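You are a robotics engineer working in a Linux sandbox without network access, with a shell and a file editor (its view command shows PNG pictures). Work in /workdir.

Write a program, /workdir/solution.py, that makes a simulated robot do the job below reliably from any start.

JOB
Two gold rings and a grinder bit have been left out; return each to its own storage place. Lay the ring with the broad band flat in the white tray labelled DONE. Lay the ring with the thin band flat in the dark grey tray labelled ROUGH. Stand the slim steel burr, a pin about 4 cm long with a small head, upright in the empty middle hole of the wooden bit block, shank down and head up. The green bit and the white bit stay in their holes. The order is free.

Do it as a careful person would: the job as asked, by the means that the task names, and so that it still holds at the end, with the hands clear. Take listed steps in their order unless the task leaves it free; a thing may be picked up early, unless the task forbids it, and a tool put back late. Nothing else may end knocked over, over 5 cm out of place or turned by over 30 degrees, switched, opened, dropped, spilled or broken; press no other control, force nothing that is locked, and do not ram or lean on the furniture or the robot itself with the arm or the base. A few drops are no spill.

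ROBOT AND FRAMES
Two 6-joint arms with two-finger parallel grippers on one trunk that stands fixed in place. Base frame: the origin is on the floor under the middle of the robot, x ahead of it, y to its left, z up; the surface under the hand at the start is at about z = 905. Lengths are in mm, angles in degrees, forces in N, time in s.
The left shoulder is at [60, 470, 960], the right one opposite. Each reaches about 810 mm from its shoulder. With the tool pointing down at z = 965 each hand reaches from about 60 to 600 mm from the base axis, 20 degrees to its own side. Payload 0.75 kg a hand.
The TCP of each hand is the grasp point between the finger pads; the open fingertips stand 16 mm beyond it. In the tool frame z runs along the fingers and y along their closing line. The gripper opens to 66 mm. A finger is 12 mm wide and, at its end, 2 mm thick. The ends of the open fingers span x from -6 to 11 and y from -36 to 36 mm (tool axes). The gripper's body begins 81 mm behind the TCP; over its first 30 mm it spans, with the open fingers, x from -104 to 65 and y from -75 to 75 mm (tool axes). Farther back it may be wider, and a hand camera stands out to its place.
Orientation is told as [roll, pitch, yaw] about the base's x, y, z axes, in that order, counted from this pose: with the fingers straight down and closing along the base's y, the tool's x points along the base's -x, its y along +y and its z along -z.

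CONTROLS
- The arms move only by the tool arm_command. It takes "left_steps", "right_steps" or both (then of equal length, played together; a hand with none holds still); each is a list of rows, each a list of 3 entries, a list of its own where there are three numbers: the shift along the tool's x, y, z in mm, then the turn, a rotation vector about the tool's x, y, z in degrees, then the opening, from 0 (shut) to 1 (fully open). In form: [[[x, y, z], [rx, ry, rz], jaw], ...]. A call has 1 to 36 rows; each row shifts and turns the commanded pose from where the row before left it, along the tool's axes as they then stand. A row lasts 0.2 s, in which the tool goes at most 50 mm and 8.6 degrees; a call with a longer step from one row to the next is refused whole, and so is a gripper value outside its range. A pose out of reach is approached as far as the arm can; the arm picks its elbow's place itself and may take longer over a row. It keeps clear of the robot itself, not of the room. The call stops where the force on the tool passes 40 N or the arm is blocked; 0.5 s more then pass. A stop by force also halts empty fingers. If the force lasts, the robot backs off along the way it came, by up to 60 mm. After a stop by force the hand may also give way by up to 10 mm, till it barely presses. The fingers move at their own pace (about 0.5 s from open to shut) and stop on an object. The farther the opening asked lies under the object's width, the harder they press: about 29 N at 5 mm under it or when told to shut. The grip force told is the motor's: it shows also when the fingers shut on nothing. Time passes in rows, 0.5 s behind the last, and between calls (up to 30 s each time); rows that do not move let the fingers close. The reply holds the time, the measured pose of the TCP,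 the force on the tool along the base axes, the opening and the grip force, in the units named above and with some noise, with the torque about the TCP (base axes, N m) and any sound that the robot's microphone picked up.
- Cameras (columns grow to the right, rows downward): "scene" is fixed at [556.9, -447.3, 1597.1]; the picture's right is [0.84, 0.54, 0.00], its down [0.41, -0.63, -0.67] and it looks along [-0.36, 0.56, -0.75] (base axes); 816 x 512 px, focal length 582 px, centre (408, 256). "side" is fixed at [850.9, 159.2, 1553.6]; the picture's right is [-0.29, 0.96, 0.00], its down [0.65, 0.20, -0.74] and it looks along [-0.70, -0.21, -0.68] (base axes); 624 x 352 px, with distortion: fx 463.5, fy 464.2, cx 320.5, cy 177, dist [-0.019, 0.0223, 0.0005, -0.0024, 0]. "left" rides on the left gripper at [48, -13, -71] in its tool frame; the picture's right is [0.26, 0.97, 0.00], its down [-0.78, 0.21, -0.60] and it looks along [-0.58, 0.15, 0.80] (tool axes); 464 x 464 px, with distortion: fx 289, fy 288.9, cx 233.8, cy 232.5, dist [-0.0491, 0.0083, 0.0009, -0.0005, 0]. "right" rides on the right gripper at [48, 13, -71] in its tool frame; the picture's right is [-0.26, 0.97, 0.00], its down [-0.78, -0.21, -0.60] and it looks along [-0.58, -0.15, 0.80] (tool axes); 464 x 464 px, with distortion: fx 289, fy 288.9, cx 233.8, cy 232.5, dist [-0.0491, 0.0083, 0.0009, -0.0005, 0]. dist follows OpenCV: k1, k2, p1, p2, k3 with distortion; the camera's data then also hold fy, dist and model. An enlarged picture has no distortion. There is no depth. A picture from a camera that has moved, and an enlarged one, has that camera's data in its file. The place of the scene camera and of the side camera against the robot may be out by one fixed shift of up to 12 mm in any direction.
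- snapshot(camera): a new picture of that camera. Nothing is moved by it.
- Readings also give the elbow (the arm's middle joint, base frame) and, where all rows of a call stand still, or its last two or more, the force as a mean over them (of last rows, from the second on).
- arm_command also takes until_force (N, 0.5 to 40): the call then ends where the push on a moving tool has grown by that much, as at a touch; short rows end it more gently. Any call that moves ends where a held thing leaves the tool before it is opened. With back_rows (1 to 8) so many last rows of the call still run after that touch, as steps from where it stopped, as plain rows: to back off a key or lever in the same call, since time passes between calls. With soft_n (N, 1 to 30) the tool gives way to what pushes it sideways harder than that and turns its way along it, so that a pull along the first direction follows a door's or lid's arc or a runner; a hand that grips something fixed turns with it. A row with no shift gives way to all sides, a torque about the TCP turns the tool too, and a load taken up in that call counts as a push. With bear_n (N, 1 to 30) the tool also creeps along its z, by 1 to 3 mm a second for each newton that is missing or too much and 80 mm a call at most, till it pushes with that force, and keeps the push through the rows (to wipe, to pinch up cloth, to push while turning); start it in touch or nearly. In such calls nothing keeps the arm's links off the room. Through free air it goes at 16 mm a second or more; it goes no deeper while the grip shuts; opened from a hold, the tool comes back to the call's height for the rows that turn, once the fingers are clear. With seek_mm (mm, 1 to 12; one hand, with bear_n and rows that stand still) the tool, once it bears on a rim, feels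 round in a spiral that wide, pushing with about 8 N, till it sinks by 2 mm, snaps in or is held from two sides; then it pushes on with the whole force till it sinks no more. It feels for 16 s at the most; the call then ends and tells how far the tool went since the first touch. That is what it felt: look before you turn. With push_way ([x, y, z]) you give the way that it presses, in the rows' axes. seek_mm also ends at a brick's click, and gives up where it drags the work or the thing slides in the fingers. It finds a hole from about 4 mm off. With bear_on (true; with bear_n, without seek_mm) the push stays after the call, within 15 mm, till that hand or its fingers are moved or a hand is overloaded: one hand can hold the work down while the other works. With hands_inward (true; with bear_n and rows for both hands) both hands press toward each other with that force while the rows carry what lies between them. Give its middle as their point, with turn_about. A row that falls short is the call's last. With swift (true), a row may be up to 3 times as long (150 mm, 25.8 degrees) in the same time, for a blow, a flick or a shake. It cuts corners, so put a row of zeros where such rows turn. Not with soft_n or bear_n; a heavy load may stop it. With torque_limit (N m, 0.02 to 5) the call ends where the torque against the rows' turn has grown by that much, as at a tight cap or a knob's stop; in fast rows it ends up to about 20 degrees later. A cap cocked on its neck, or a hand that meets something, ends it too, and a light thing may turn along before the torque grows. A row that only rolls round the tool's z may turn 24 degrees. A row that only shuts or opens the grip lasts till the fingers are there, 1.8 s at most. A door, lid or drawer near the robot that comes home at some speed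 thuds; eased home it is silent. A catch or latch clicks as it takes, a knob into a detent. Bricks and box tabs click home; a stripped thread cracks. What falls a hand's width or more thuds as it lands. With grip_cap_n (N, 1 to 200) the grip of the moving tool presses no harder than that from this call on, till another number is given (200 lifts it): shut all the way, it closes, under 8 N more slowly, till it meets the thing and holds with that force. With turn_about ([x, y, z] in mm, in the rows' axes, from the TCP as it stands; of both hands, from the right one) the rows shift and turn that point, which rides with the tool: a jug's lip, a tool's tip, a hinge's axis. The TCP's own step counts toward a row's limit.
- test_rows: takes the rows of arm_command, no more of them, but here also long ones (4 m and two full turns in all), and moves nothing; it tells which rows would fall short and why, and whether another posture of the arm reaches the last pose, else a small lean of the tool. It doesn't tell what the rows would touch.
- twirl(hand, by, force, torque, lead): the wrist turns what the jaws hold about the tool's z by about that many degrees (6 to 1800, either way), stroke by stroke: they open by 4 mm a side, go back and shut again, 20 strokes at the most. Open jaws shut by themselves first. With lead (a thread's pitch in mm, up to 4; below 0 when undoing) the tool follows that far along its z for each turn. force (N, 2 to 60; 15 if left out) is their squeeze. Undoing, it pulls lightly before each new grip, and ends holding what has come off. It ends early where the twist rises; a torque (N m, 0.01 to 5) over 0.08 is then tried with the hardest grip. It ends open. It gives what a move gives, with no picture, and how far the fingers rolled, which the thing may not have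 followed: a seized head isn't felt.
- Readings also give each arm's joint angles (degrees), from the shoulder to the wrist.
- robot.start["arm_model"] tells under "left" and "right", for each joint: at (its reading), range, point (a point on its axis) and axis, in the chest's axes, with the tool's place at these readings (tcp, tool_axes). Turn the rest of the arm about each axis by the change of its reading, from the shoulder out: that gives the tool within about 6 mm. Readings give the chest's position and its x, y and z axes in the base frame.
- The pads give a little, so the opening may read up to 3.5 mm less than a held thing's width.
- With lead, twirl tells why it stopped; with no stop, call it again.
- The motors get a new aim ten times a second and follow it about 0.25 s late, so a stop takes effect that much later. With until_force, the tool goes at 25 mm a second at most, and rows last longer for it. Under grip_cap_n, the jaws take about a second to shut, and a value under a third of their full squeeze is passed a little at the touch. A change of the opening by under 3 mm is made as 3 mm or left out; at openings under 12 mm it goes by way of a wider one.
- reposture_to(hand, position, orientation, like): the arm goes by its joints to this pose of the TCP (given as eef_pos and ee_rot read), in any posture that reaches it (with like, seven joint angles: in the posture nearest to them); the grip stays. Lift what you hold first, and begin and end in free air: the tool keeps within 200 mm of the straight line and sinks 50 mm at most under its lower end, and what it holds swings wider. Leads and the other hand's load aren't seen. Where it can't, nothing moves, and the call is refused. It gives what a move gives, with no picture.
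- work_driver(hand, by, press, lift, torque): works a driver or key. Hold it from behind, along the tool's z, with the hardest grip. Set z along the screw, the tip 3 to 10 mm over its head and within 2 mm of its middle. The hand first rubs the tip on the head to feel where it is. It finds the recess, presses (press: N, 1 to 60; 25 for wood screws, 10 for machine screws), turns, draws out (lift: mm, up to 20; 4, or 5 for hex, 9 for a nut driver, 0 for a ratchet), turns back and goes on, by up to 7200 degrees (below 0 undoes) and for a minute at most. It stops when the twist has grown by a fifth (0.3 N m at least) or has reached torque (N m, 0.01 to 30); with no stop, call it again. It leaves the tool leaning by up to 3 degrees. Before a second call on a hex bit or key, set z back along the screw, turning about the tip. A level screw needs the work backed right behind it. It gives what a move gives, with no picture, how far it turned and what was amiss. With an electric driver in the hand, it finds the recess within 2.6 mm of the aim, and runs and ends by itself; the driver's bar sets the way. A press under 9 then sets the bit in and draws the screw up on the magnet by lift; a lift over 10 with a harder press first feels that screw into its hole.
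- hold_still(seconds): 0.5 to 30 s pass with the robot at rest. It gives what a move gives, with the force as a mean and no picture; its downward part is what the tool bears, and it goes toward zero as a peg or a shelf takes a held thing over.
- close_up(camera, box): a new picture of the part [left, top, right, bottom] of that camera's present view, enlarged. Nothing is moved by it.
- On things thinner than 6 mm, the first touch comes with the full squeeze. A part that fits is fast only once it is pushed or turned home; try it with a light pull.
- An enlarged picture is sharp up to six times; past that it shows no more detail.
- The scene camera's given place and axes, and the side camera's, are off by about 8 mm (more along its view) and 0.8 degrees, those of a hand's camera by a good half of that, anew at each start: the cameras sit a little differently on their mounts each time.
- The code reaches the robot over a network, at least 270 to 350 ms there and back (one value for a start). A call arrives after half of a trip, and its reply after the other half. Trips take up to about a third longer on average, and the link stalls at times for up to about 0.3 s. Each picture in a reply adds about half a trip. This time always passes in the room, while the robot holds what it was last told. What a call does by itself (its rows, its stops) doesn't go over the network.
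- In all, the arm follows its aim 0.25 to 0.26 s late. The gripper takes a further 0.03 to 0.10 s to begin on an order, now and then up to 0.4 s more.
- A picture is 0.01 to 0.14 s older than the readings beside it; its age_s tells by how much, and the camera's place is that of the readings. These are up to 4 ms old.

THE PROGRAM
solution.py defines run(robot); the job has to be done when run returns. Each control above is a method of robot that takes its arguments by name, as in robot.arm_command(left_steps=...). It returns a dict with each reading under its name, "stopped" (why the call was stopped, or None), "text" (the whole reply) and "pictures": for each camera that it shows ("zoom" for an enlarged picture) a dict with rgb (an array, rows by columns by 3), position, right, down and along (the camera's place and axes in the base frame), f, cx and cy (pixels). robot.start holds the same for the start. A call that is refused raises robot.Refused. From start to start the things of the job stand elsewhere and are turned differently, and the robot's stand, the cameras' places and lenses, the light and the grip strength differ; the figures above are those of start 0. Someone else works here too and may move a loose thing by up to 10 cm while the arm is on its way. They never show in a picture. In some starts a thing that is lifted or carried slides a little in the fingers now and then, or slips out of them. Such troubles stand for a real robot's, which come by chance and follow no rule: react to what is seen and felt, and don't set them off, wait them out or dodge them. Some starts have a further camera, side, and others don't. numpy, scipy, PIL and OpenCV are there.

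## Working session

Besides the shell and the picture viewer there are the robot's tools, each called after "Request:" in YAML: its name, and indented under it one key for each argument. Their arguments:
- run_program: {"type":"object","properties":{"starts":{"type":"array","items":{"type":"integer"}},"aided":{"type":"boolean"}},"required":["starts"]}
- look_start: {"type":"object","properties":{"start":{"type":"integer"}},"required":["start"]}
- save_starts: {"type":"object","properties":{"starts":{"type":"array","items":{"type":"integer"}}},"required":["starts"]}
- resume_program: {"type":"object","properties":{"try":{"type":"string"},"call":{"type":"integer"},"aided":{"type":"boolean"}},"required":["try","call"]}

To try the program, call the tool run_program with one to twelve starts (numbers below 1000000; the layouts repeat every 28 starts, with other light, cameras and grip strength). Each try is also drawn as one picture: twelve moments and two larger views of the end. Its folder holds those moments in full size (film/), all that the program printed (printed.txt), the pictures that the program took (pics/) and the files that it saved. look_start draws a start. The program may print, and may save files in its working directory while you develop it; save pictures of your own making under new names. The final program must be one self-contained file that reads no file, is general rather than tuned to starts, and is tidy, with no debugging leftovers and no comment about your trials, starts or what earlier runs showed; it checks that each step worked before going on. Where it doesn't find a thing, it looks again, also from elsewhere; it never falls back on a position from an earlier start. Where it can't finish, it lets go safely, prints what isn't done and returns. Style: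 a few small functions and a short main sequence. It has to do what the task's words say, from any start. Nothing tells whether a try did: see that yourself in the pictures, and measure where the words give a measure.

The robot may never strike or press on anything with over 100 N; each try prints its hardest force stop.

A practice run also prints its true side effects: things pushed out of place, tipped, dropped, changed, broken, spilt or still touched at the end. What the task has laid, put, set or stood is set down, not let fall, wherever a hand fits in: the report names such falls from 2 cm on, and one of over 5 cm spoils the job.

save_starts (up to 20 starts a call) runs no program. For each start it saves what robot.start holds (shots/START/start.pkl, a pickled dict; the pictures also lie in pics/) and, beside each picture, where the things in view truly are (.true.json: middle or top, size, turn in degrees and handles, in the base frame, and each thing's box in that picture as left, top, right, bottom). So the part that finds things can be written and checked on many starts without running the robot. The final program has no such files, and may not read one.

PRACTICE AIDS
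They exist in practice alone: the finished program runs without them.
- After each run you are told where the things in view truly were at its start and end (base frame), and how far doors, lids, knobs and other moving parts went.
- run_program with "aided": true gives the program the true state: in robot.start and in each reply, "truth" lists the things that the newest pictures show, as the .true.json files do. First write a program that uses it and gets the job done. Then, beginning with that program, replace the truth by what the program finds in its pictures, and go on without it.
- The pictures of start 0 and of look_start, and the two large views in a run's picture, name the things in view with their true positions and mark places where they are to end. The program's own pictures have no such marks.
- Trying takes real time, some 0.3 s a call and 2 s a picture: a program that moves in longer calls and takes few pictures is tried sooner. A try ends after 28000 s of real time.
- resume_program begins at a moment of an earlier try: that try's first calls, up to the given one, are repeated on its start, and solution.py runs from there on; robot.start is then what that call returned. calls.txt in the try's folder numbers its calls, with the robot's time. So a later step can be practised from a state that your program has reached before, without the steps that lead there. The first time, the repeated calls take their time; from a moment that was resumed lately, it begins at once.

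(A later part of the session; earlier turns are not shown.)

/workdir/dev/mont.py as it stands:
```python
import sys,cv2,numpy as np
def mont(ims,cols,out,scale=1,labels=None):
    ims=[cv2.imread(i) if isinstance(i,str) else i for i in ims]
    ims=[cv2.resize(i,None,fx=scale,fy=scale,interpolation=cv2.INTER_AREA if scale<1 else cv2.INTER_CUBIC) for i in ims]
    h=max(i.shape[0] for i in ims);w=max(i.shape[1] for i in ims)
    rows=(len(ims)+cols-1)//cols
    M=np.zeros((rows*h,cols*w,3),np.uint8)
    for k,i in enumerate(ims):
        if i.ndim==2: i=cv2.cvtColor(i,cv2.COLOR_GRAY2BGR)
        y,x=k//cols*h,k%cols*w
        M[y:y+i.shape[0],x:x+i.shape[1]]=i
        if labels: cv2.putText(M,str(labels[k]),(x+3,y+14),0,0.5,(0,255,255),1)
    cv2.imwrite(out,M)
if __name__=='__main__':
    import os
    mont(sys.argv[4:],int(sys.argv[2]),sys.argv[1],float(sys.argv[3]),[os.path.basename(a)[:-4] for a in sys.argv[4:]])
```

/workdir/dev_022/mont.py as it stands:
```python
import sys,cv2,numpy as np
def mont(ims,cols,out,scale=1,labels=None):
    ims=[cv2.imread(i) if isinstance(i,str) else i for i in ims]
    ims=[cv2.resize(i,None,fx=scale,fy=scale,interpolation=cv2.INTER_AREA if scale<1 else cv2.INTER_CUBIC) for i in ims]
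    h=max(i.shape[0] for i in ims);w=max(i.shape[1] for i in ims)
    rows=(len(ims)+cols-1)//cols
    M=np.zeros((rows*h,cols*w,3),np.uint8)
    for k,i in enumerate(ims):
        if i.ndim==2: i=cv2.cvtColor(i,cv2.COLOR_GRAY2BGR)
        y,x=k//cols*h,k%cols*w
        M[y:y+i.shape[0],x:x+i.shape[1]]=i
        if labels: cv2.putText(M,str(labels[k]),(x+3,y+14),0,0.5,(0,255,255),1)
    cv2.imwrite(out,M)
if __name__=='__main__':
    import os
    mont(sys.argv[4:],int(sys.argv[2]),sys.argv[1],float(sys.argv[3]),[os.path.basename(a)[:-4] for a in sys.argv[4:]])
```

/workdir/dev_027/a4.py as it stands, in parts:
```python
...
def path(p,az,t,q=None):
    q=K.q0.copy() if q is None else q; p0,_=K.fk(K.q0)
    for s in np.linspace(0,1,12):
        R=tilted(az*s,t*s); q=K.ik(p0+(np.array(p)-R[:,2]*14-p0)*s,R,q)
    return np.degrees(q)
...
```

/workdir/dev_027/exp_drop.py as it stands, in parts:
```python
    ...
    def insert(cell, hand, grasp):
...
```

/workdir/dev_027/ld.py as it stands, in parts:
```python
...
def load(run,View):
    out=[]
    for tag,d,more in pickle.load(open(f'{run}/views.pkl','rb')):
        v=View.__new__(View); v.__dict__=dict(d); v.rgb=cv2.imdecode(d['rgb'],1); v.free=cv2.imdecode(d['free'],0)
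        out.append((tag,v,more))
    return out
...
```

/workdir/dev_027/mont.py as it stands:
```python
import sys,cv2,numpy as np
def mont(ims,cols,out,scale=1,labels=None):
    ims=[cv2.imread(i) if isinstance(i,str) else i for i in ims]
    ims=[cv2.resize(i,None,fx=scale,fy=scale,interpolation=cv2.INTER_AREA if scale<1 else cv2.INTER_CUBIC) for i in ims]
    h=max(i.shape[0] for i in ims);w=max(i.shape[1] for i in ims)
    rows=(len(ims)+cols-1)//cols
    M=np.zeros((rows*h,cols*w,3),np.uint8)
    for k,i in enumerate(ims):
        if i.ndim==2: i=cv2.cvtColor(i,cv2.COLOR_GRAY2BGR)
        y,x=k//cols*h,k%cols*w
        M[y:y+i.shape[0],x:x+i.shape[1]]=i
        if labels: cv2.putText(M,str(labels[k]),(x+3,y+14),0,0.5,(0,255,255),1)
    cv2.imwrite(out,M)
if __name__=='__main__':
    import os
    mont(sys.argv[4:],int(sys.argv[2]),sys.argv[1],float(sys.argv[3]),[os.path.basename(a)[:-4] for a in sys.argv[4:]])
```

View /workdir/runs/031_start2011/film.png

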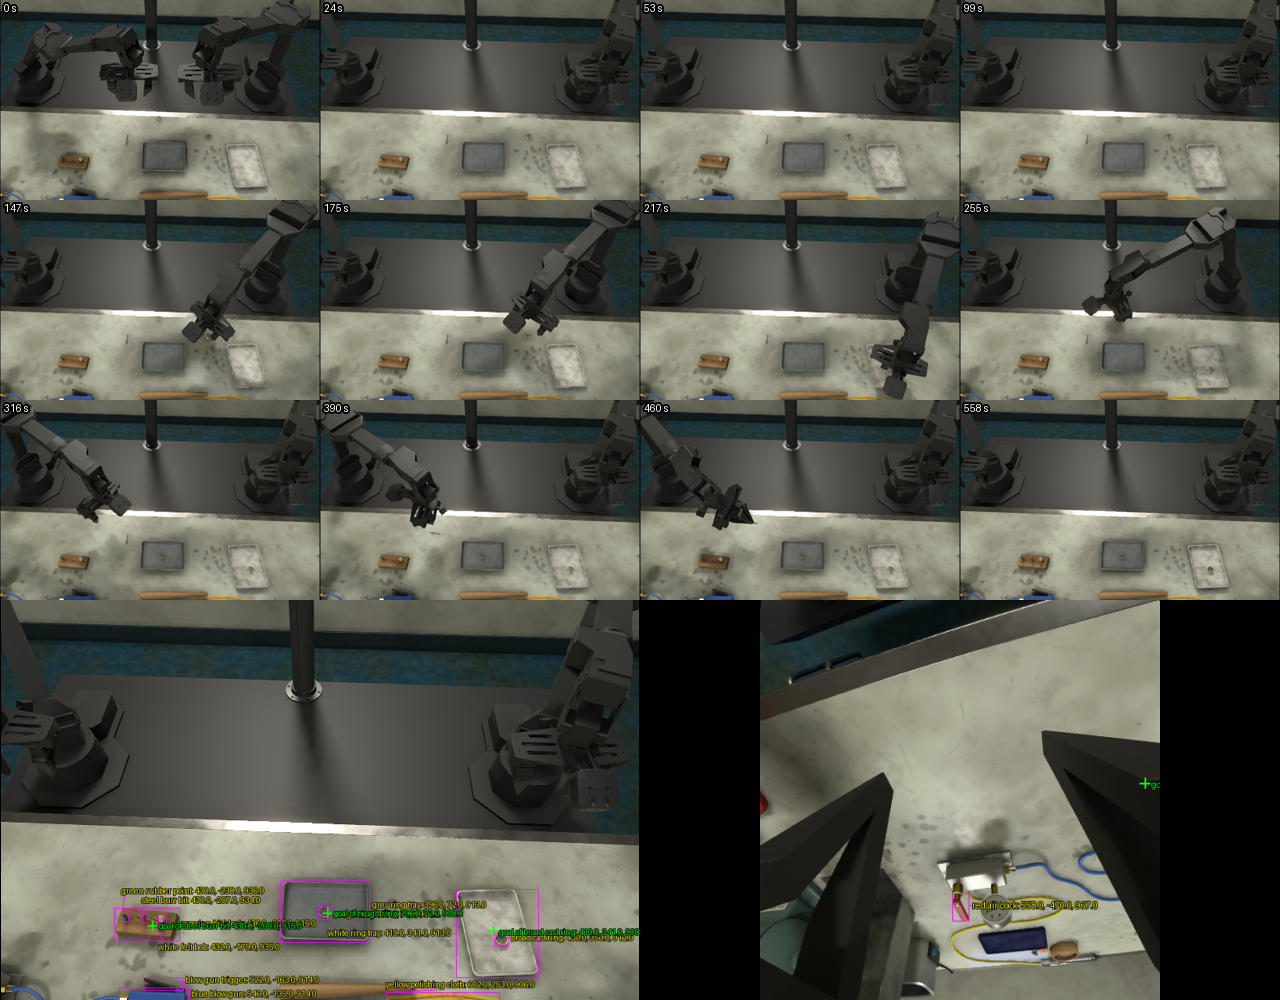

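```bash
cd /workdir; sed -n 54,100p runs/031_start2011/calls.txt | tr '\n' ';'; echo; cat runs/031_start2011/pics/072_zoom.json | head -c 600; echo; ls runs/031_start2006/pics | grep png | tr '\n' ' '; echo; echo; ls runs/031_start2004/pics | grep png | tr '\n' ' '; cat dev/ld.py
```

```text
54 157.3 s arm_command;55 158.6 s arm_command;56 158.9 s close_up;57 161.3 s arm_command;58 164.0 s arm_command;59 165.7 s arm_command;60 168.1 s arm_command;61 168.5 s snapshot;62 171.2 s arm_command;63 171.5 s close_up;64 175.0 s arm_command;65 175.4 s close_up;66 178.8 s arm_command;67 182.1 s arm_command;68 183.3 s arm_command;69 184.6 s arm_command;70 185.8 s arm_command;71 187.1 s arm_command;72 188.3 s arm_command;73 189.6 s arm_command;74 190.9 s arm_command;75 192.1 s arm_command;76 193.4 s arm_command;77 194.7 s arm_command;78 195.1 s close_up;79 197.8 s arm_command;80 199.8 s arm_command;81 203.5 s arm_command;82 205.2 s arm_command;83 206.4 s arm_command;84 207.7 s arm_command;85 208.9 s arm_command;86 210.2 s arm_command;87 211.6 s arm_command;88 212.8 s arm_command;89 214.1 s arm_command;90 215.3 s arm_command;91 216.6 s arm_command;92 217.8 s arm_command;93 219.3 s arm_command;94 221.4 s arm_command;95 223.5 s arm_command;96 225.4 s arm_command;97 225.8 s snapshot;98 228.2 s arm_command;99 228.5 s close_up;100 233.7 s arm_command;
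{"position": [271.6, 241.7, 994.3], "right": [0.4604, 0.8855, -0.0628], "down": [0.7325, -0.3391, 0.5903], "along": [0.5014, -0.3178, -0.8047], "f": 908.1, "cx": 197.6, "cy": 361.4, "age_s": 0.03}
000_left.png 000_right.png 000_scene.png 000_side.png 004_left.png 006_left.png 009_left.png 011_left.png 014_left.png 018_right.png 021_right.png 023_right.png 026_right.png 028_right.png 032_left.png 035_left.png 037_zoom.png 042_zoom.png 046_zoom.png 049_zoom.png 053_left.png 055_zoom.png 058_zoom.png 072_zoom.png 082_zoom.png 105_left.png 107_zoom.png 110_left.png 112_zoom.png 115_zoom.png 129_zoom.png 140_zoom.png 163_left.png 165_zoom.png 169_zoom.png 171_zoom.png 174_zoom.png 184_zoom.png 192_zoom.png 214_zoom.png 216_zoom.png 218_zoom.png 234_zoom.png 245_zoom.png 252_zoom.png 260_zoom.png 263_zoom.png 266_zoom.png 268_zoom.png 287_zoom.png 290_zoom.png 292_zoom.png 307_zoom.png 316_zoom.png 319_zoom.png 323_zoom.png 325_zoom.png 346_zoom.png 348_zoom.png 350_zoom.png 365_zoom.png 368_zoom.png 371_zoom.png 373_zoom.png 375_zoom.png 376_right.png 377_zoom.png 393_zoom.png 394_zoom.png 396_zoom.png 408_zoom.png 414_zoom.png 417_left.png 419_zoom.png 421_left.png 423_zoom.png 428_zoom.png 

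000_left.png 000_right.png 000_scene.png 000_side.png 004_left.png 006_left.png 009_left.png 011_left.png 014_left.png 018_right.png 021_right.png 023_right.png 026_right.png 028_right.png 031_right.png 035_left.png 038_zoom.png 041_zoom.png 045_zoom.png 048_zoom.png 052_left.png 054_zoom.png 057_zoom.png 071_zoom.png 082_zoom.png 102_left.png 105_zoom.png 107_left.png 109_zoom.png 113_zoom.png 127_zoom.png 150_left.png 152_zoom.png 156_zoom.png 158_zoom.png 160_right.png 163_zoom.png 176_zoom.png 184_zoom.png 205_zoom.png 207_zoom.png 209_zoom.png 223_zoom.png 234_zoom.png 243_zoom.png 255_zoom.png 265_zoom.png 274_zoom.png 284_zoom.png 288_zoom.png 290_zoom.png 293_zoom.png 304_zoom.png 313_zoom.png 316_zoom.png 319_zoom.png 321_zoom.png 323_zoom.png 324_right.png 325_zoom.png 340_zoom.png 341_zoom.png 343_zoom.png 345_zoom.png 347_zoom.png 360_zoom.png 365_zoom.png 368_left.png 370_zoom.png 374_right.png 376_zoom.png 379_zoom.png import pickle,cv2,numpy as np,sys,glob
sys.path.insert(0,'/workdir/dev')
from mont import mont
np.set_printoptions(precision=2,suppress=True,linewidth=200)
def load(run,View):
    out=[]
    for tag,d,more in pickle.load(open(f'{run}/views.pkl','rb')):
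        v=View.__new__(View); v.__dict__=dict(d); v.rgb=cv2.imdecode(d['rgb'],1); v.free=cv2.imdecode(d['free'],0)
        out.append((tag,v,more))
    return out
def bgr(a): return np.clip(a,0,255).astype(np.uint8)[...,::-1].copy()
import re,json
def surveys(r,G):
    """first survey's views with the height offset taken out and the masks redrawn; truth at the start"""
    L=[(v,m) for t,v,m in load(r,G['View']) if t=='survey'][:8]
    off=[float(re.search(r'\[(.*?)\]',l).group(1).split()[3]) for l in open(r+'/log.txt') if l.startswith('bias')]
    out=[]
    for v,m in L:
        d=off[m['hand']=='right']*G['UP']; tcp=v.tcp-d
        pic=dict(rgb=v.rgb,f=v.focal[0],fy=v.focal[1],cx=v.centre[0],cy=v.centre[1],dist=[v.k1,v.k2])
        w=G['View'](pic,v.place-d,v.axes,[tcp+(G['TIP']+G['finger'](m.get('opening',65.9),s,0.8))@v.tool.T for s in (-1,1)]); w.tcp,w.tool=tcp,v.tool; out.append(w)
    n=int(r.split('start')[-1]); T={}
    for p in glob.glob(f'/workdir/shots/{n}/pics/*.true.json'):
        T.update({t['name']:t for t in json.load(open(p))['things'] if 'centre' in t})
    return out,{**L[-1][1]['truth'],**T}
```

```bash
cd /workdir; cat > dev/pp.py <<'E'
import sys,glob,cv2; sys.path.insert(0,'/workdir/dev')
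from mont import mont
cols=int(sys.argv[1]); scale=float(sys.argv[2]); ims=[];lab=[]
for a in sys.argv[3:]:
    r,ks=a.split(':')
    for k in eval('['+ks+']'):
        p=glob.glob(f'/workdir/runs/{r}/pics/{k:03d}_*.png')[0]; ims.append(cv2.resize(cv2.imread(p),(464,464))); lab.append(f'{r.split("start")[-1]}:{k}')
mont(ims,cols,'/workdir/out/m1.png',scale,lab)
E
python3 dev/pp.py 5 0.62 031_start2006:252,260,263,266,268,307,316,319,323,325,365,368,371,373,375,377,393,394,396,408; sed -n 36,62p runs/031_start2011/calls.txt | tr '\n' ';'
```

```text
36 120.1 s close_up;37 128.6 s arm_command;38 130.9 s arm_command;39 131.3 s snapshot;40 134.4 s arm_command;41 134.9 s close_up;42 139.1 s arm_command;43 139.4 s close_up;44 142.4 s arm_command;45 145.7 s arm_command;46 147.0 s arm_command;47 148.4 s arm_command;48 149.7 s arm_command;49 150.9 s arm_command;50 152.2 s arm_command;51 153.4 s arm_command;52 154.8 s arm_command;53 156.1 s arm_command;54 157.3 s arm_command;55 158.6 s arm_command;56 158.9 s close_up;57 161.3 s arm_command;58 164.0 s arm_command;59 165.7 s arm_command;60 168.1 s arm_command;61 168.5 s snapshot;62 171.2 s arm_command;
```

View /workdir/out/m1.png

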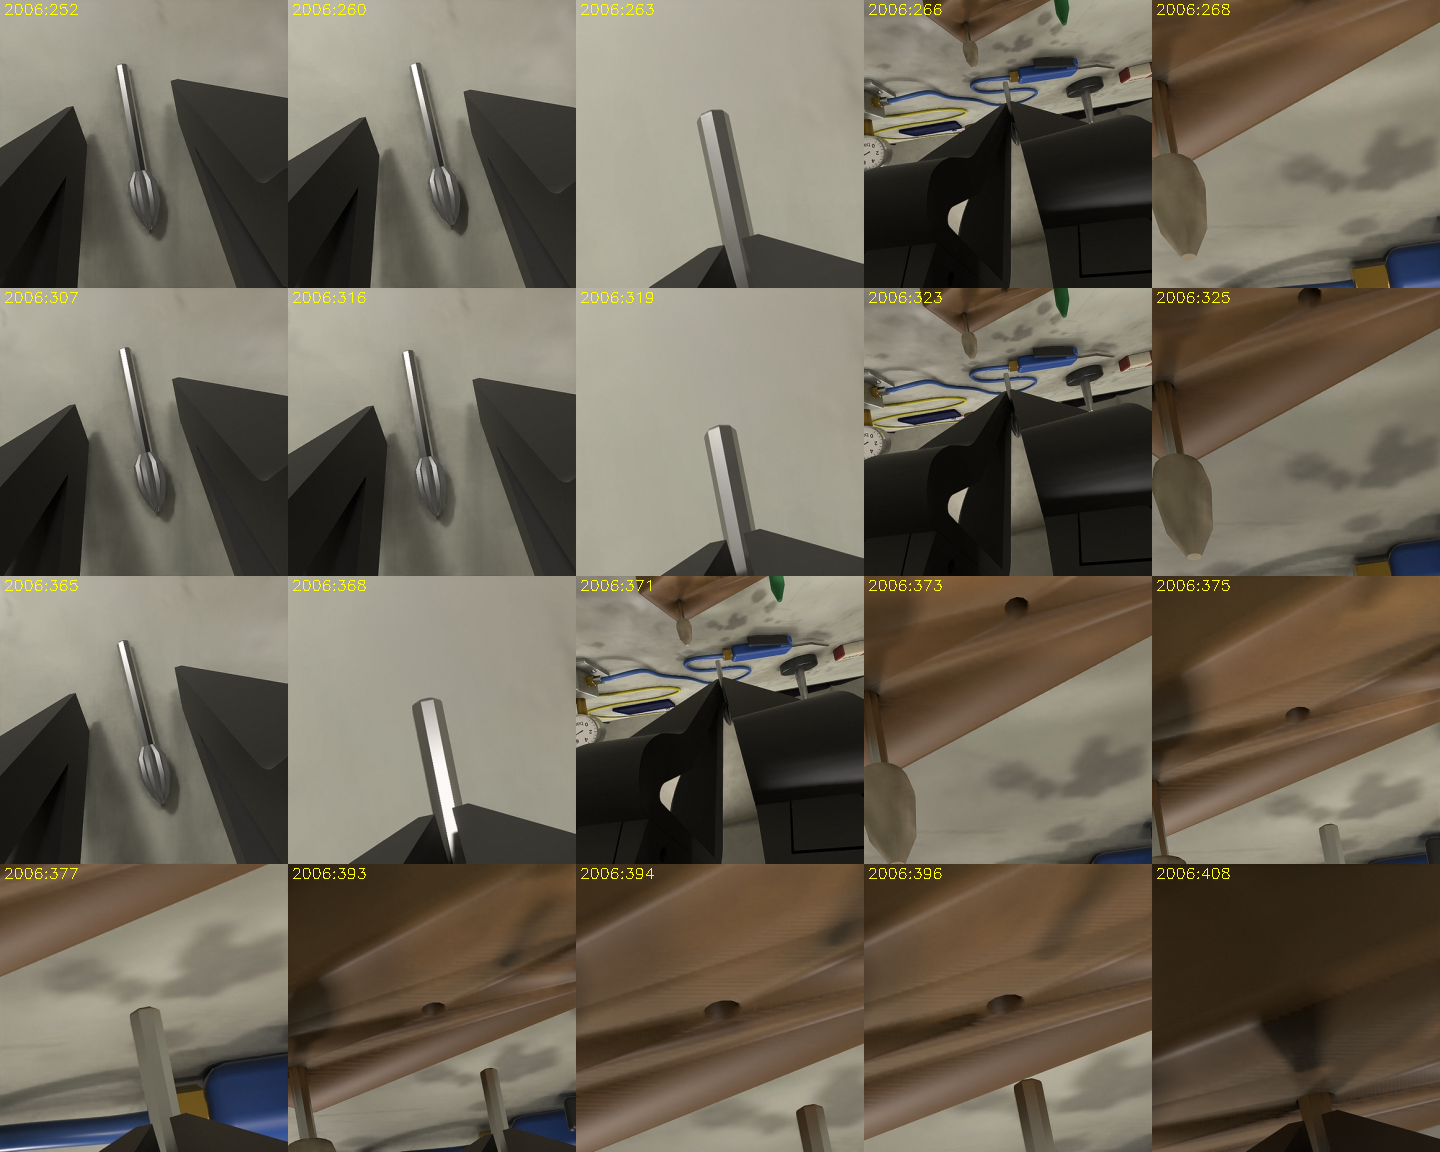

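```bash
cd /workdir; python3 dev/pp.py 5 0.62 031_start2011:57,72,80,83,98 031_start2004:209,223,234,243,255,265,274,284,288,290,293,304,313,316,319; python3 - <<'E'
import json,glob,numpy as np
for r,ks in (('2011',(57,72,83,98)),('2004',(209,223,234,243,255,265,274,284,293,304,313))):
    for k in ks:
        d=json.load(open(glob.glob(f'/workdir/runs/031_start{r}/pics/{k:03d}_*.json')[0])); print(r,k,d['position'],d['along'])
E
```

```text
2011 57 [267.0, 245.1, 1059.2] [0.5245, -0.3273, -0.786]
2011 72 [271.6, 241.7, 994.3] [0.5014, -0.3178, -0.8047]
2011 83 [268.6, 240.8, 1059.9] [0.5261, -0.3341, -0.7821]
2011 98 [269.7, 238.2, 994.6] [0.5043, -0.311, -0.8055]
2004 209 [302.8, -143.9, 1068.1] [0.1662, -0.0383, -0.9854]
2004 223 [301.8, -144.2, 1005.2] [0.1634, -0.0525, -0.9851]
2004 234 [303.7, -145.1, 1005.2] [0.1727, -0.04, -0.9842]
2004 243 [300.9, -146.1, 1005.6] [0.1644, -0.0346, -0.9858]
2004 255 [304.8, -145.2, 1005.3] [0.1726, -0.0494, -0.9837]
2004 265 [304.8, -145.8, 1005.4] [0.1666, -0.0442, -0.985]
2004 274 [305.1, -146.3, 1005.4] [0.1691, -0.0383, -0.9848]
2004 284 [304.0, -145.7, 1005.4] [0.167, -0.0473, -0.9848]
2004 293 [301.7, -145.5, 1071.0] [0.1708, -0.0377, -0.9846]
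2004 304 [302.1, -146.2, 1005.1] [0.1682, -0.0548, -0.9842]
2004 313 [302.7, -144.9, 1005.5] [0.1634, -0.0441, -0.9856]
```

View /workdir/out/m1.png

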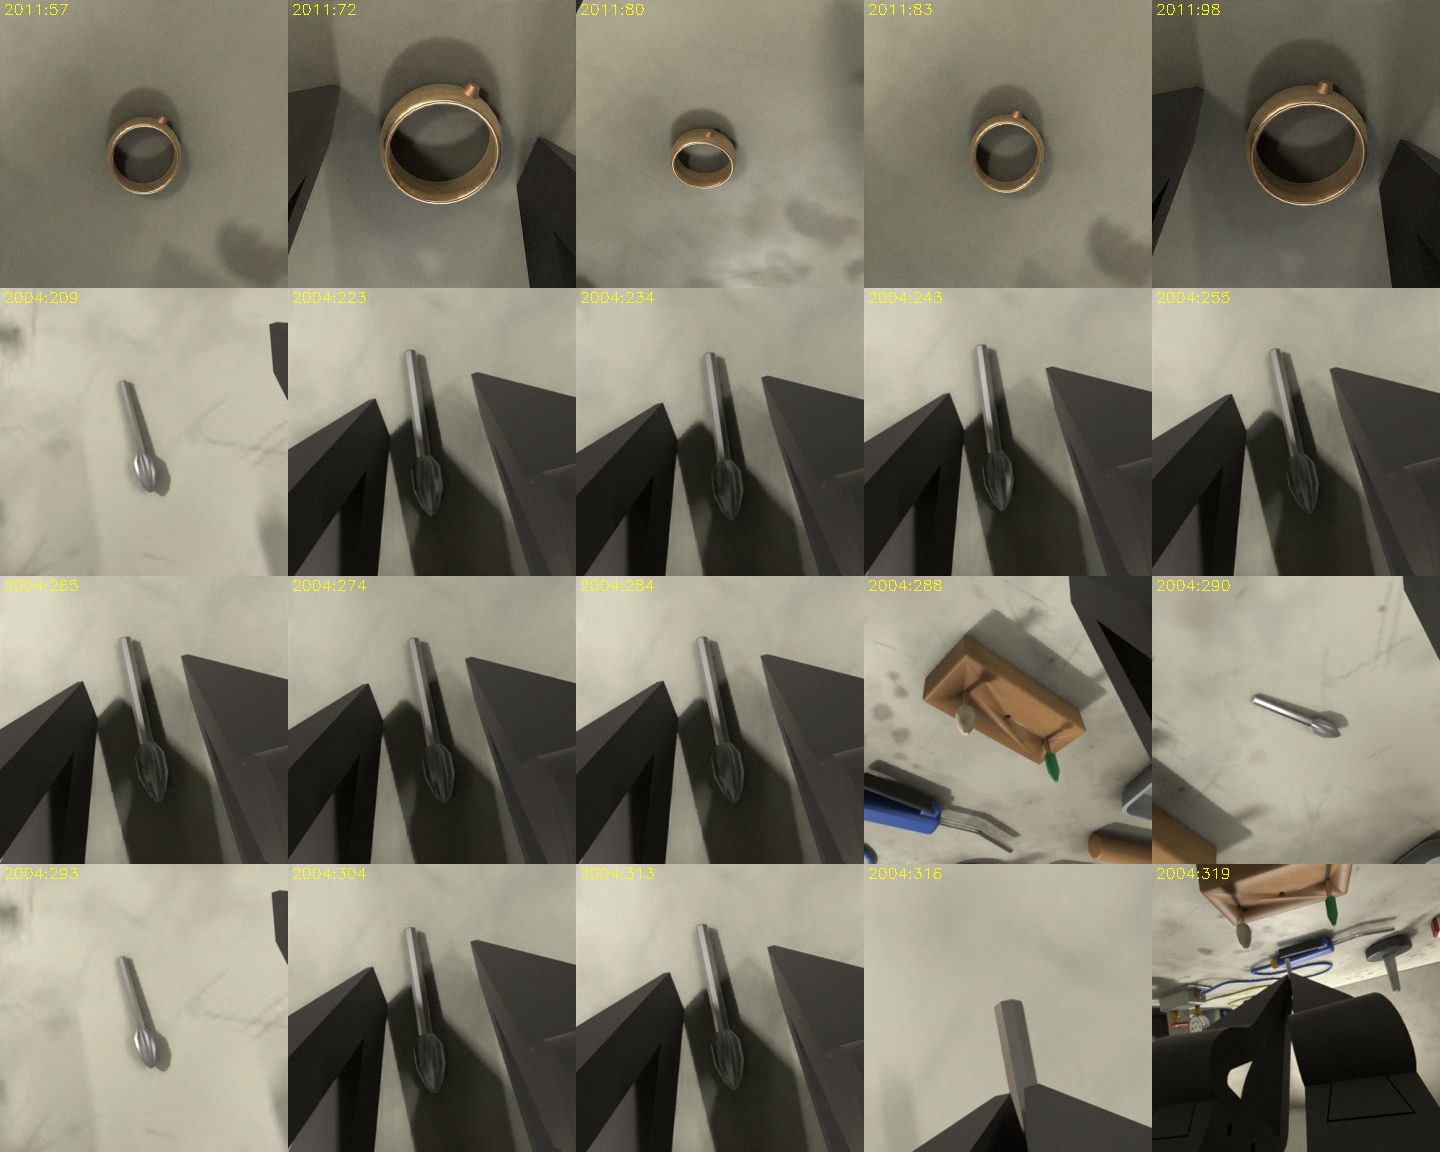

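```bash
cd /workdir; cp solution.py out/final_031.py; cat > solution.py <<'E'
def run(robot):
    print(robot.start["text"][:900]); print(robot.start["stopped"])
    for t in robot.start.get("truth") or []:
        if "ring" in t["name"]: print(t)
E
```

```text
(no output)
```

Request:
resume_program:
  try: "031_start2011"
  call: 57

```text
start 2011: the program ran to its end; ended at 162 s after 0 calls; force stops 1, the hardest at 40 N; side effects: held ring is still touched; picture: runs/032_start2011/film.png
truly, at the start (base frame, mm): broad cast ring middle [316.0, 227.0, 908.0], turned 122.0 degrees; white ring tray top [417.0, 336.0, 908.0], turned 5.0 degrees; rough ring middle [252.0, 54.0, 907.0], turned -12.0 degrees; grey ring tray top [399.0, 75.0, 908.0], turned 91.0 degrees; steel burr bit middle [339.0, -50.0, 908.0], turned 90.0 degrees; bit block middle hole top [430.0, -209.0, 915.0], turned 87.0 degrees; grey ring tray middle [399.0, 75.0, 913.0], turned 91.0 degrees; white felt bob middle [432.0, -179.0, 935.0], turned 87.0 degrees; white ring tray middle [417.0, 336.0, 913.0], turned 5.0 degrees; wooden bit block middle [430.0, -209.0, 915.0], turned 87.0 degrees; green rubber point middle [429.0, -238.0, 936.0], turned 87.0 degrees; wooden ring stick middle [518.0, 110.0, 916.0], turned 94.0 degrees; blow gun trigger middle [522.0, -163.0, 914.0], turned to -0.0 degrees (shut 0.0, open 14.0); blue blow gun middle [546.0, -135.0, 914.0], turned 90.0 degrees; red rouge bar middle [600.0, 40.0, 916.0], turned 100.0 degrees; yellow polishing cloth middle [602.0, 253.0, 906.0], its own corners [[690.0, 168.0, 906.0], [686.0, 336.0, 907.0], [519.0, 334.0, 908.0], [522.0, 167.0, 906.0]], 100% lying open
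truly, at the end (base frame, mm): broad cast ring middle [312.0, 224.0, 908.0], turned 133.0 degrees; white ring tray top [417.0, 336.0, 908.0], turned 5.0 degrees; rough ring middle [252.0, 54.0, 907.0], turned -12.0 degrees; grey ring tray top [399.0, 75.0, 908.0], turned 91.0 degrees; steel burr bit middle [339.0, -50.0, 908.0], turned 90.0 degrees; bit block middle hole top [430.0, -209.0, 915.0], turned 87.0 degrees; white ring tray middle [417.0, 336.0, 913.0], turned 5.0 degrees; grey ring tray middle [399.0, 75.0, 913.0], turned 91.0 degrees; wooden ring stick middle [518.0, 110.0, 916.0], turned 94.0 degrees; green rubber point middle [429.0, -238.0, 936.0], turned 87.0 degrees; yellow polishing cloth middle [602.0, 253.0, 906.0], its own corners [[690.0, 168.0, 906.0], [686.0, 336.0, 907.0], [519.0, 334.0, 908.0], [522.0, 167.0, 906.0]], 100% lying open; wooden bit block middle [430.0, -209.0, 915.0], turned 87.0 degrees; white felt bob middle [432.0, -179.0, 935.0], turned 87.0 degrees; red air cock middle [558.0, -470.0, 967.0], turned to 90.0 degrees (shut 0.0, open 90.0); red rouge bar middle [600.0, 40.0, 916.0], turned 100.0 degrees; blow gun trigger middle [522.0, -163.0, 914.0], turned to -0.0 degrees (shut 0.0, open 14.0)
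truly, parts that move: blow gun trigger turns from 0 (shut) to 14 (open) degrees: -0 at the start, -0 to -0 on the way, -0 at the end; red air cock turns from 0 (shut) to 90 (open) degrees: 90 at the start, 90 to 90 on the way, 90 at the end; vice jaw slides from 0 (shut) to 80 (open) mm: -0 at the start, -0 to -0 on the way, -0 at the end; press ram slides from 0 (shut) to 42 (open) mm: 0 at the start, 0 to 0 on the way, 0 at the end; cotton polishing mop turns from 0 (shut) to 360 (open) degrees: 0 at the start, 0 to 0 on the way, 0 at the end
clock: 161.3
left_eef_pos: [310.7, 212.2, 923.9]
left_ee_rot: [-4.0, -0.3, -42.6]
left_contact_force: [-1.6, -0.3, 2.4]
left_wrist_torque: [0.13, -0.16, -0.02]
left_opening: 18.6
left_gripper_force: 27.3
left_joint angles: [43.6, 5.5, 0.0, 110.2, 4.4, 64.1, -1.0]
left_elbow: [123.9, 408.9, 1253.1]
right_eef_pos: [264.9, -382.2, 1092.7]
right_ee_rot: [0.8, 1.8, -3.6]
right_contact_force: [0.8, 0.3, 0.5]
right_wrist_torque: [-0.04, 0.09, -0.01]
right_opening: 66.0
right_gripper_force: 0.1
right_joint angles: [21.8, -24.6, 0.0, 107.9, 1.6, 98.0, 25.6]
right_elbow: [-6.0, -495.9, 1257.9]
left joints allow a turn about the tool's z of: [170.0, -170.0]
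chest position: [-0.2, -0.1, 959.9]
chest axes: [[1.0, 0.0, 0.0001], [0.0, 1.0, 0.0], [-0.0001, 0.0, 1.0]]
stops so far: 1, the hardest at 40 N
stopped in row 2 (left hand): the force on the tool passed its limit at 40 N (the readings are from a
stopped in row 2 (left hand): the force on the tool passed its limit at 40 N (the readings are from after the stop); the commanded pose is now the measured one
```

Request:
resume_program:
  try: "031_start2011"
  call: 58

```text
start 2011: the program ran to its end; ended at 164 s after 0 calls; force stops 1, the hardest at 40 N; side effects: held ring is still touched; picture: runs/033_start2011/film.png
truly, at the start (base frame, mm): broad cast ring middle [316.0, 227.0, 908.0], turned 122.0 degrees; white ring tray top [417.0, 336.0, 908.0], turned 5.0 degrees; rough ring middle [252.0, 54.0, 907.0], turned -12.0 degrees; grey ring tray top [399.0, 75.0, 908.0], turned 91.0 degrees; steel burr bit middle [339.0, -50.0, 908.0], turned 90.0 degrees; bit block middle hole top [430.0, -209.0, 915.0], turned 87.0 degrees; grey ring tray middle [399.0, 75.0, 913.0], turned 91.0 degrees; white felt bob middle [432.0, -179.0, 935.0], turned 87.0 degrees; white ring tray middle [417.0, 336.0, 913.0], turned 5.0 degrees; wooden bit block middle [430.0, -209.0, 915.0], turned 87.0 degrees; green rubber point middle [429.0, -238.0, 936.0], turned 87.0 degrees; wooden ring stick middle [518.0, 110.0, 916.0], turned 94.0 degrees; blow gun trigger middle [522.0, -163.0, 914.0], turned to -0.0 degrees (shut 0.0, open 14.0); blue blow gun middle [546.0, -135.0, 914.0], turned 90.0 degrees; red rouge bar middle [600.0, 40.0, 916.0], turned 100.0 degrees; yellow polishing cloth middle [602.0, 253.0, 906.0], its own corners [[690.0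, 168.0, 906.0], [686.0, 336.0, 907.0], [519.0, 334.0, 908.0], [522.0, 167.0, 906.0]], 100% lying open
truly, at the end (base frame, mm): broad cast ring middle [315.0, 225.0, 970.0], turned 134.0 degrees; white ring tray top [417.0, 336.0, 908.0], turned 5.0 degrees; rough ring middle [252.0, 54.0, 907.0], turned -12.0 degrees; grey ring tray top [399.0, 75.0, 908.0], turned 91.0 degrees; steel burr bit middle [339.0, -50.0, 908.0], turned 90.0 degrees; bit block middle hole top [430.0, -209.0, 915.0], turned 87.0 degrees; white ring tray middle [417.0, 336.0, 913.0], turned 5.0 degrees; grey ring tray middle [399.0, 75.0, 913.0], turned 91.0 degrees; wooden ring stick middle [518.0, 110.0, 916.0], turned 94.0 degrees; green rubber point middle [429.0, -238.0, 936.0], turned 87.0 degrees; yellow polishing cloth middle [602.0, 253.0, 906.0], its own corners [[690.0, 168.0, 906.0], [686.0, 336.0, 907.0], [519.0, 334.0, 908.0], [522.0, 167.0, 906.0]], 100% lying open; wooden bit block middle [430.0, -209.0, 915.0], turned 87.0 degrees; white felt bob middle [432.0, -179.0, 935.0], turned 87.0 degrees; red air cock middle [558.0, -470.0, 967.0], turned to 90.0 degrees (shut 0.0, open 90.0); red rouge bar middle [600.0, 40.0, 916.0], turned 100.0 degrees; blow gun trigger middle [522.0, -163.0, 914.0], turned to -0.0 degrees (shut 0.0, open 14.0)
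truly, parts that move: blow gun trigger turns from 0 (shut) to 14 (open) degrees: -0 at the start, -0 to -0 on the way, -0 at the end; red air cock turns from 0 (shut) to 90 (open) degrees: 90 at the start, 90 to 90 on the way, 90 at the end
clock: 164.0
left_eef_pos: [312.3, 212.3, 985.3]
left_ee_rot: [-3.4, -0.4, -42.6]
left_contact_force: [-1.8, 1.1, -4.8]
left_wrist_torque: [-0.24, -0.22, 0.02]
left_opening: 18.6
left_gripper_force: 27.3
left_joint angles: [43.7, 1.6, 0.0, 102.6, 3.5, 75.3, 0.2]
left_elbow: [108.9, 422.9, 1258.1]
right_eef_pos: [264.8, -382.2, 1092.7]
right_ee_rot: [0.8, 1.8, -3.6]
right_contact_force: [0.7, 0.2, 0.3]
right_wrist_torque: [-0.03, 0.07, -0.01]
right_opening: 66.0
right_gripper_force: 0.1
right_joint angles: [21.8, -24.6, 0.0, 107.9, 1.6, 98.0, 25.6]
right_elbow: [-6.0, -495.9, 1257.9]
left joints allow a turn about the tool's z of: [170.0, -170.0]
chest position: [-0.1, -0.1, 959.9]
chest axes: [[1.0, 0.0, 0.0], [0.0, 1.0, 0.0], [0.0, 0.0, 1.0]]
stops so far: 1, the hardest at 40 N
None
```

Request:
resume_program:
  try: "031_start2011"
  call: 60

```text
start 2011: the program ran to its end; ended at 168 s after 0 calls; force stops 1, the hardest at 40 N; side effects: held ring was dropped, not set down; broad cast ring was let fall 6 cm into its place; picture: runs/034_start2011/film.png
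truly, at the start (base frame, mm): broad cast ring middle [316.0, 227.0, 908.0], turned 122.0 degrees; white ring tray top [417.0, 336.0, 908.0], turned 5.0 degrees; rough ring middle [252.0, 54.0, 907.0], turned -12.0 degrees; grey ring tray top [399.0, 75.0, 908.0], turned 91.0 degrees; steel burr bit middle [339.0, -50.0, 908.0], turned 90.0 degrees; bit block middle hole top [430.0, -209.0, 915.0], turned 87.0 degrees; grey ring tray middle [399.0, 75.0, 913.0], turned 91.0 degrees; white felt bob middle [432.0, -179.0, 935.0], turned 87.0 degrees; white ring tray middle [417.0, 336.0, 913.0], turned 5.0 degrees; wooden bit block middle [430.0, -209.0, 915.0], turned 87.0 degrees; green rubber point middle [429.0, -238.0, 936.0], turned 87.0 degrees; wooden ring stick middle [518.0, 110.0, 916.0], turned 94.0 degrees; blow gun trigger middle [522.0, -163.0, 914.0], turned to -0.0 degrees (shut 0.0, open 14.0); blue blow gun middle [546.0, -135.0, 914.0], turned 90.0 degrees; red rouge bar middle [600.0, 40.0, 916.0], turned 100.0 degrees; yellow polishing cloth middle [602.0, 253.0, 906.0], its own corners [[690.0, 168.0, 906.0], [686.0, 336.0, 907.0], [519.0, 334.0, 908.0], [522.0, 167.0, 906.0]], 100% lying open
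truly, at the end (base frame, mm): broad cast ring middle [315.0, 225.0, 908.0], turned 134.0 degrees; white ring tray top [417.0, 336.0, 908.0], turned 5.0 degrees; rough ring middle [252.0, 54.0, 907.0], turned -12.0 degrees; grey ring tray top [399.0, 75.0, 908.0], turned 91.0 degrees; steel burr bit middle [339.0, -50.0, 908.0], turned 90.0 degrees; bit block middle hole top [430.0, -209.0, 915.0], turned 87.0 degrees; white ring tray middle [417.0, 336.0, 913.0], turned 5.0 degrees; green rubber point middle [429.0, -238.0, 936.0], turned 87.0 degrees; yellow polishing cloth middle [602.0, 253.0, 906.0], its own corners [[690.0, 168.0, 906.0], [686.0, 336.0, 907.0], [519.0, 334.0, 908.0], [522.0, 167.0, 906.0]], 100% lying open; wooden bit block middle [430.0, -209.0, 915.0], turned 87.0 degrees; white felt bob middle [432.0, -179.0, 935.0], turned 87.0 degrees; grey ring tray middle [399.0, 75.0, 913.0], turned 91.0 degrees; wooden ring stick middle [518.0, 110.0, 916.0], turned 94.0 degrees; red air cock middle [558.0, -470.0, 967.0], turned to 90.0 degrees (shut 0.0, open 90.0); press ram middle [730.0, 410.0, 1042.0], slid to 0.0 (shut 0.0, open 42.0); blow gun trigger middle [522.0, -163.0, 914.0], turned to -0.0 degrees (shut 0.0, open 14.0)
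truly, parts that move: blow gun trigger turns from 0 (shut) to 14 (open) degrees: -0 at the start, -0 to -0 on the way, -0 at the end; red air cock turns from 0 (shut) to 90 (open) degrees: 90 at the start, 90 to 90 on the way, 90 at the end; press ram slides from 0 (shut) to 42 (open) mm: 0 at the start, 0 to 0 on the way, 0 at the end
clock: 168.1
left_eef_pos: [373.6, 347.6, 1040.1]
left_ee_rot: [-4.5, -1.3, -18.5]
left_contact_force: [5.2, -2.7, 3.1]
left_wrist_torque: [0.05, 0.41, -0.04]
left_opening: 66.0
left_gripper_force: 0.1
left_joint angles: [18.7, -5.0, 0.0, 99.9, 4.5, 83.9, -0.3]
left_elbow: [90.9, 458.9, 1264.1]
right_eef_pos: [264.8, -382.2, 1092.6]
right_ee_rot: [0.8, 1.8, -3.6]
right_contact_force: [0.5, 0.2, 0.0]
right_wrist_torque: [-0.02, 0.05, -0.01]
right_opening: 66.0
right_gripper_force: 0.1
right_joint angles: [21.8, -24.6, 0.0, 107.9, 1.6, 98.0, 25.6]
right_elbow: [-6.0, -495.9, 1257.9]
left joints allow a turn about the tool's z of: [170.0, -170.0]
chest position: [-0.1, -0.1, 959.9]
chest axes: [[1.0, 0.0, 0.0], [0.0, 1.0, 0.0], [0.0, 0.0, 1.0]]
stops so far: 1, the hardest at 40 N
None
```

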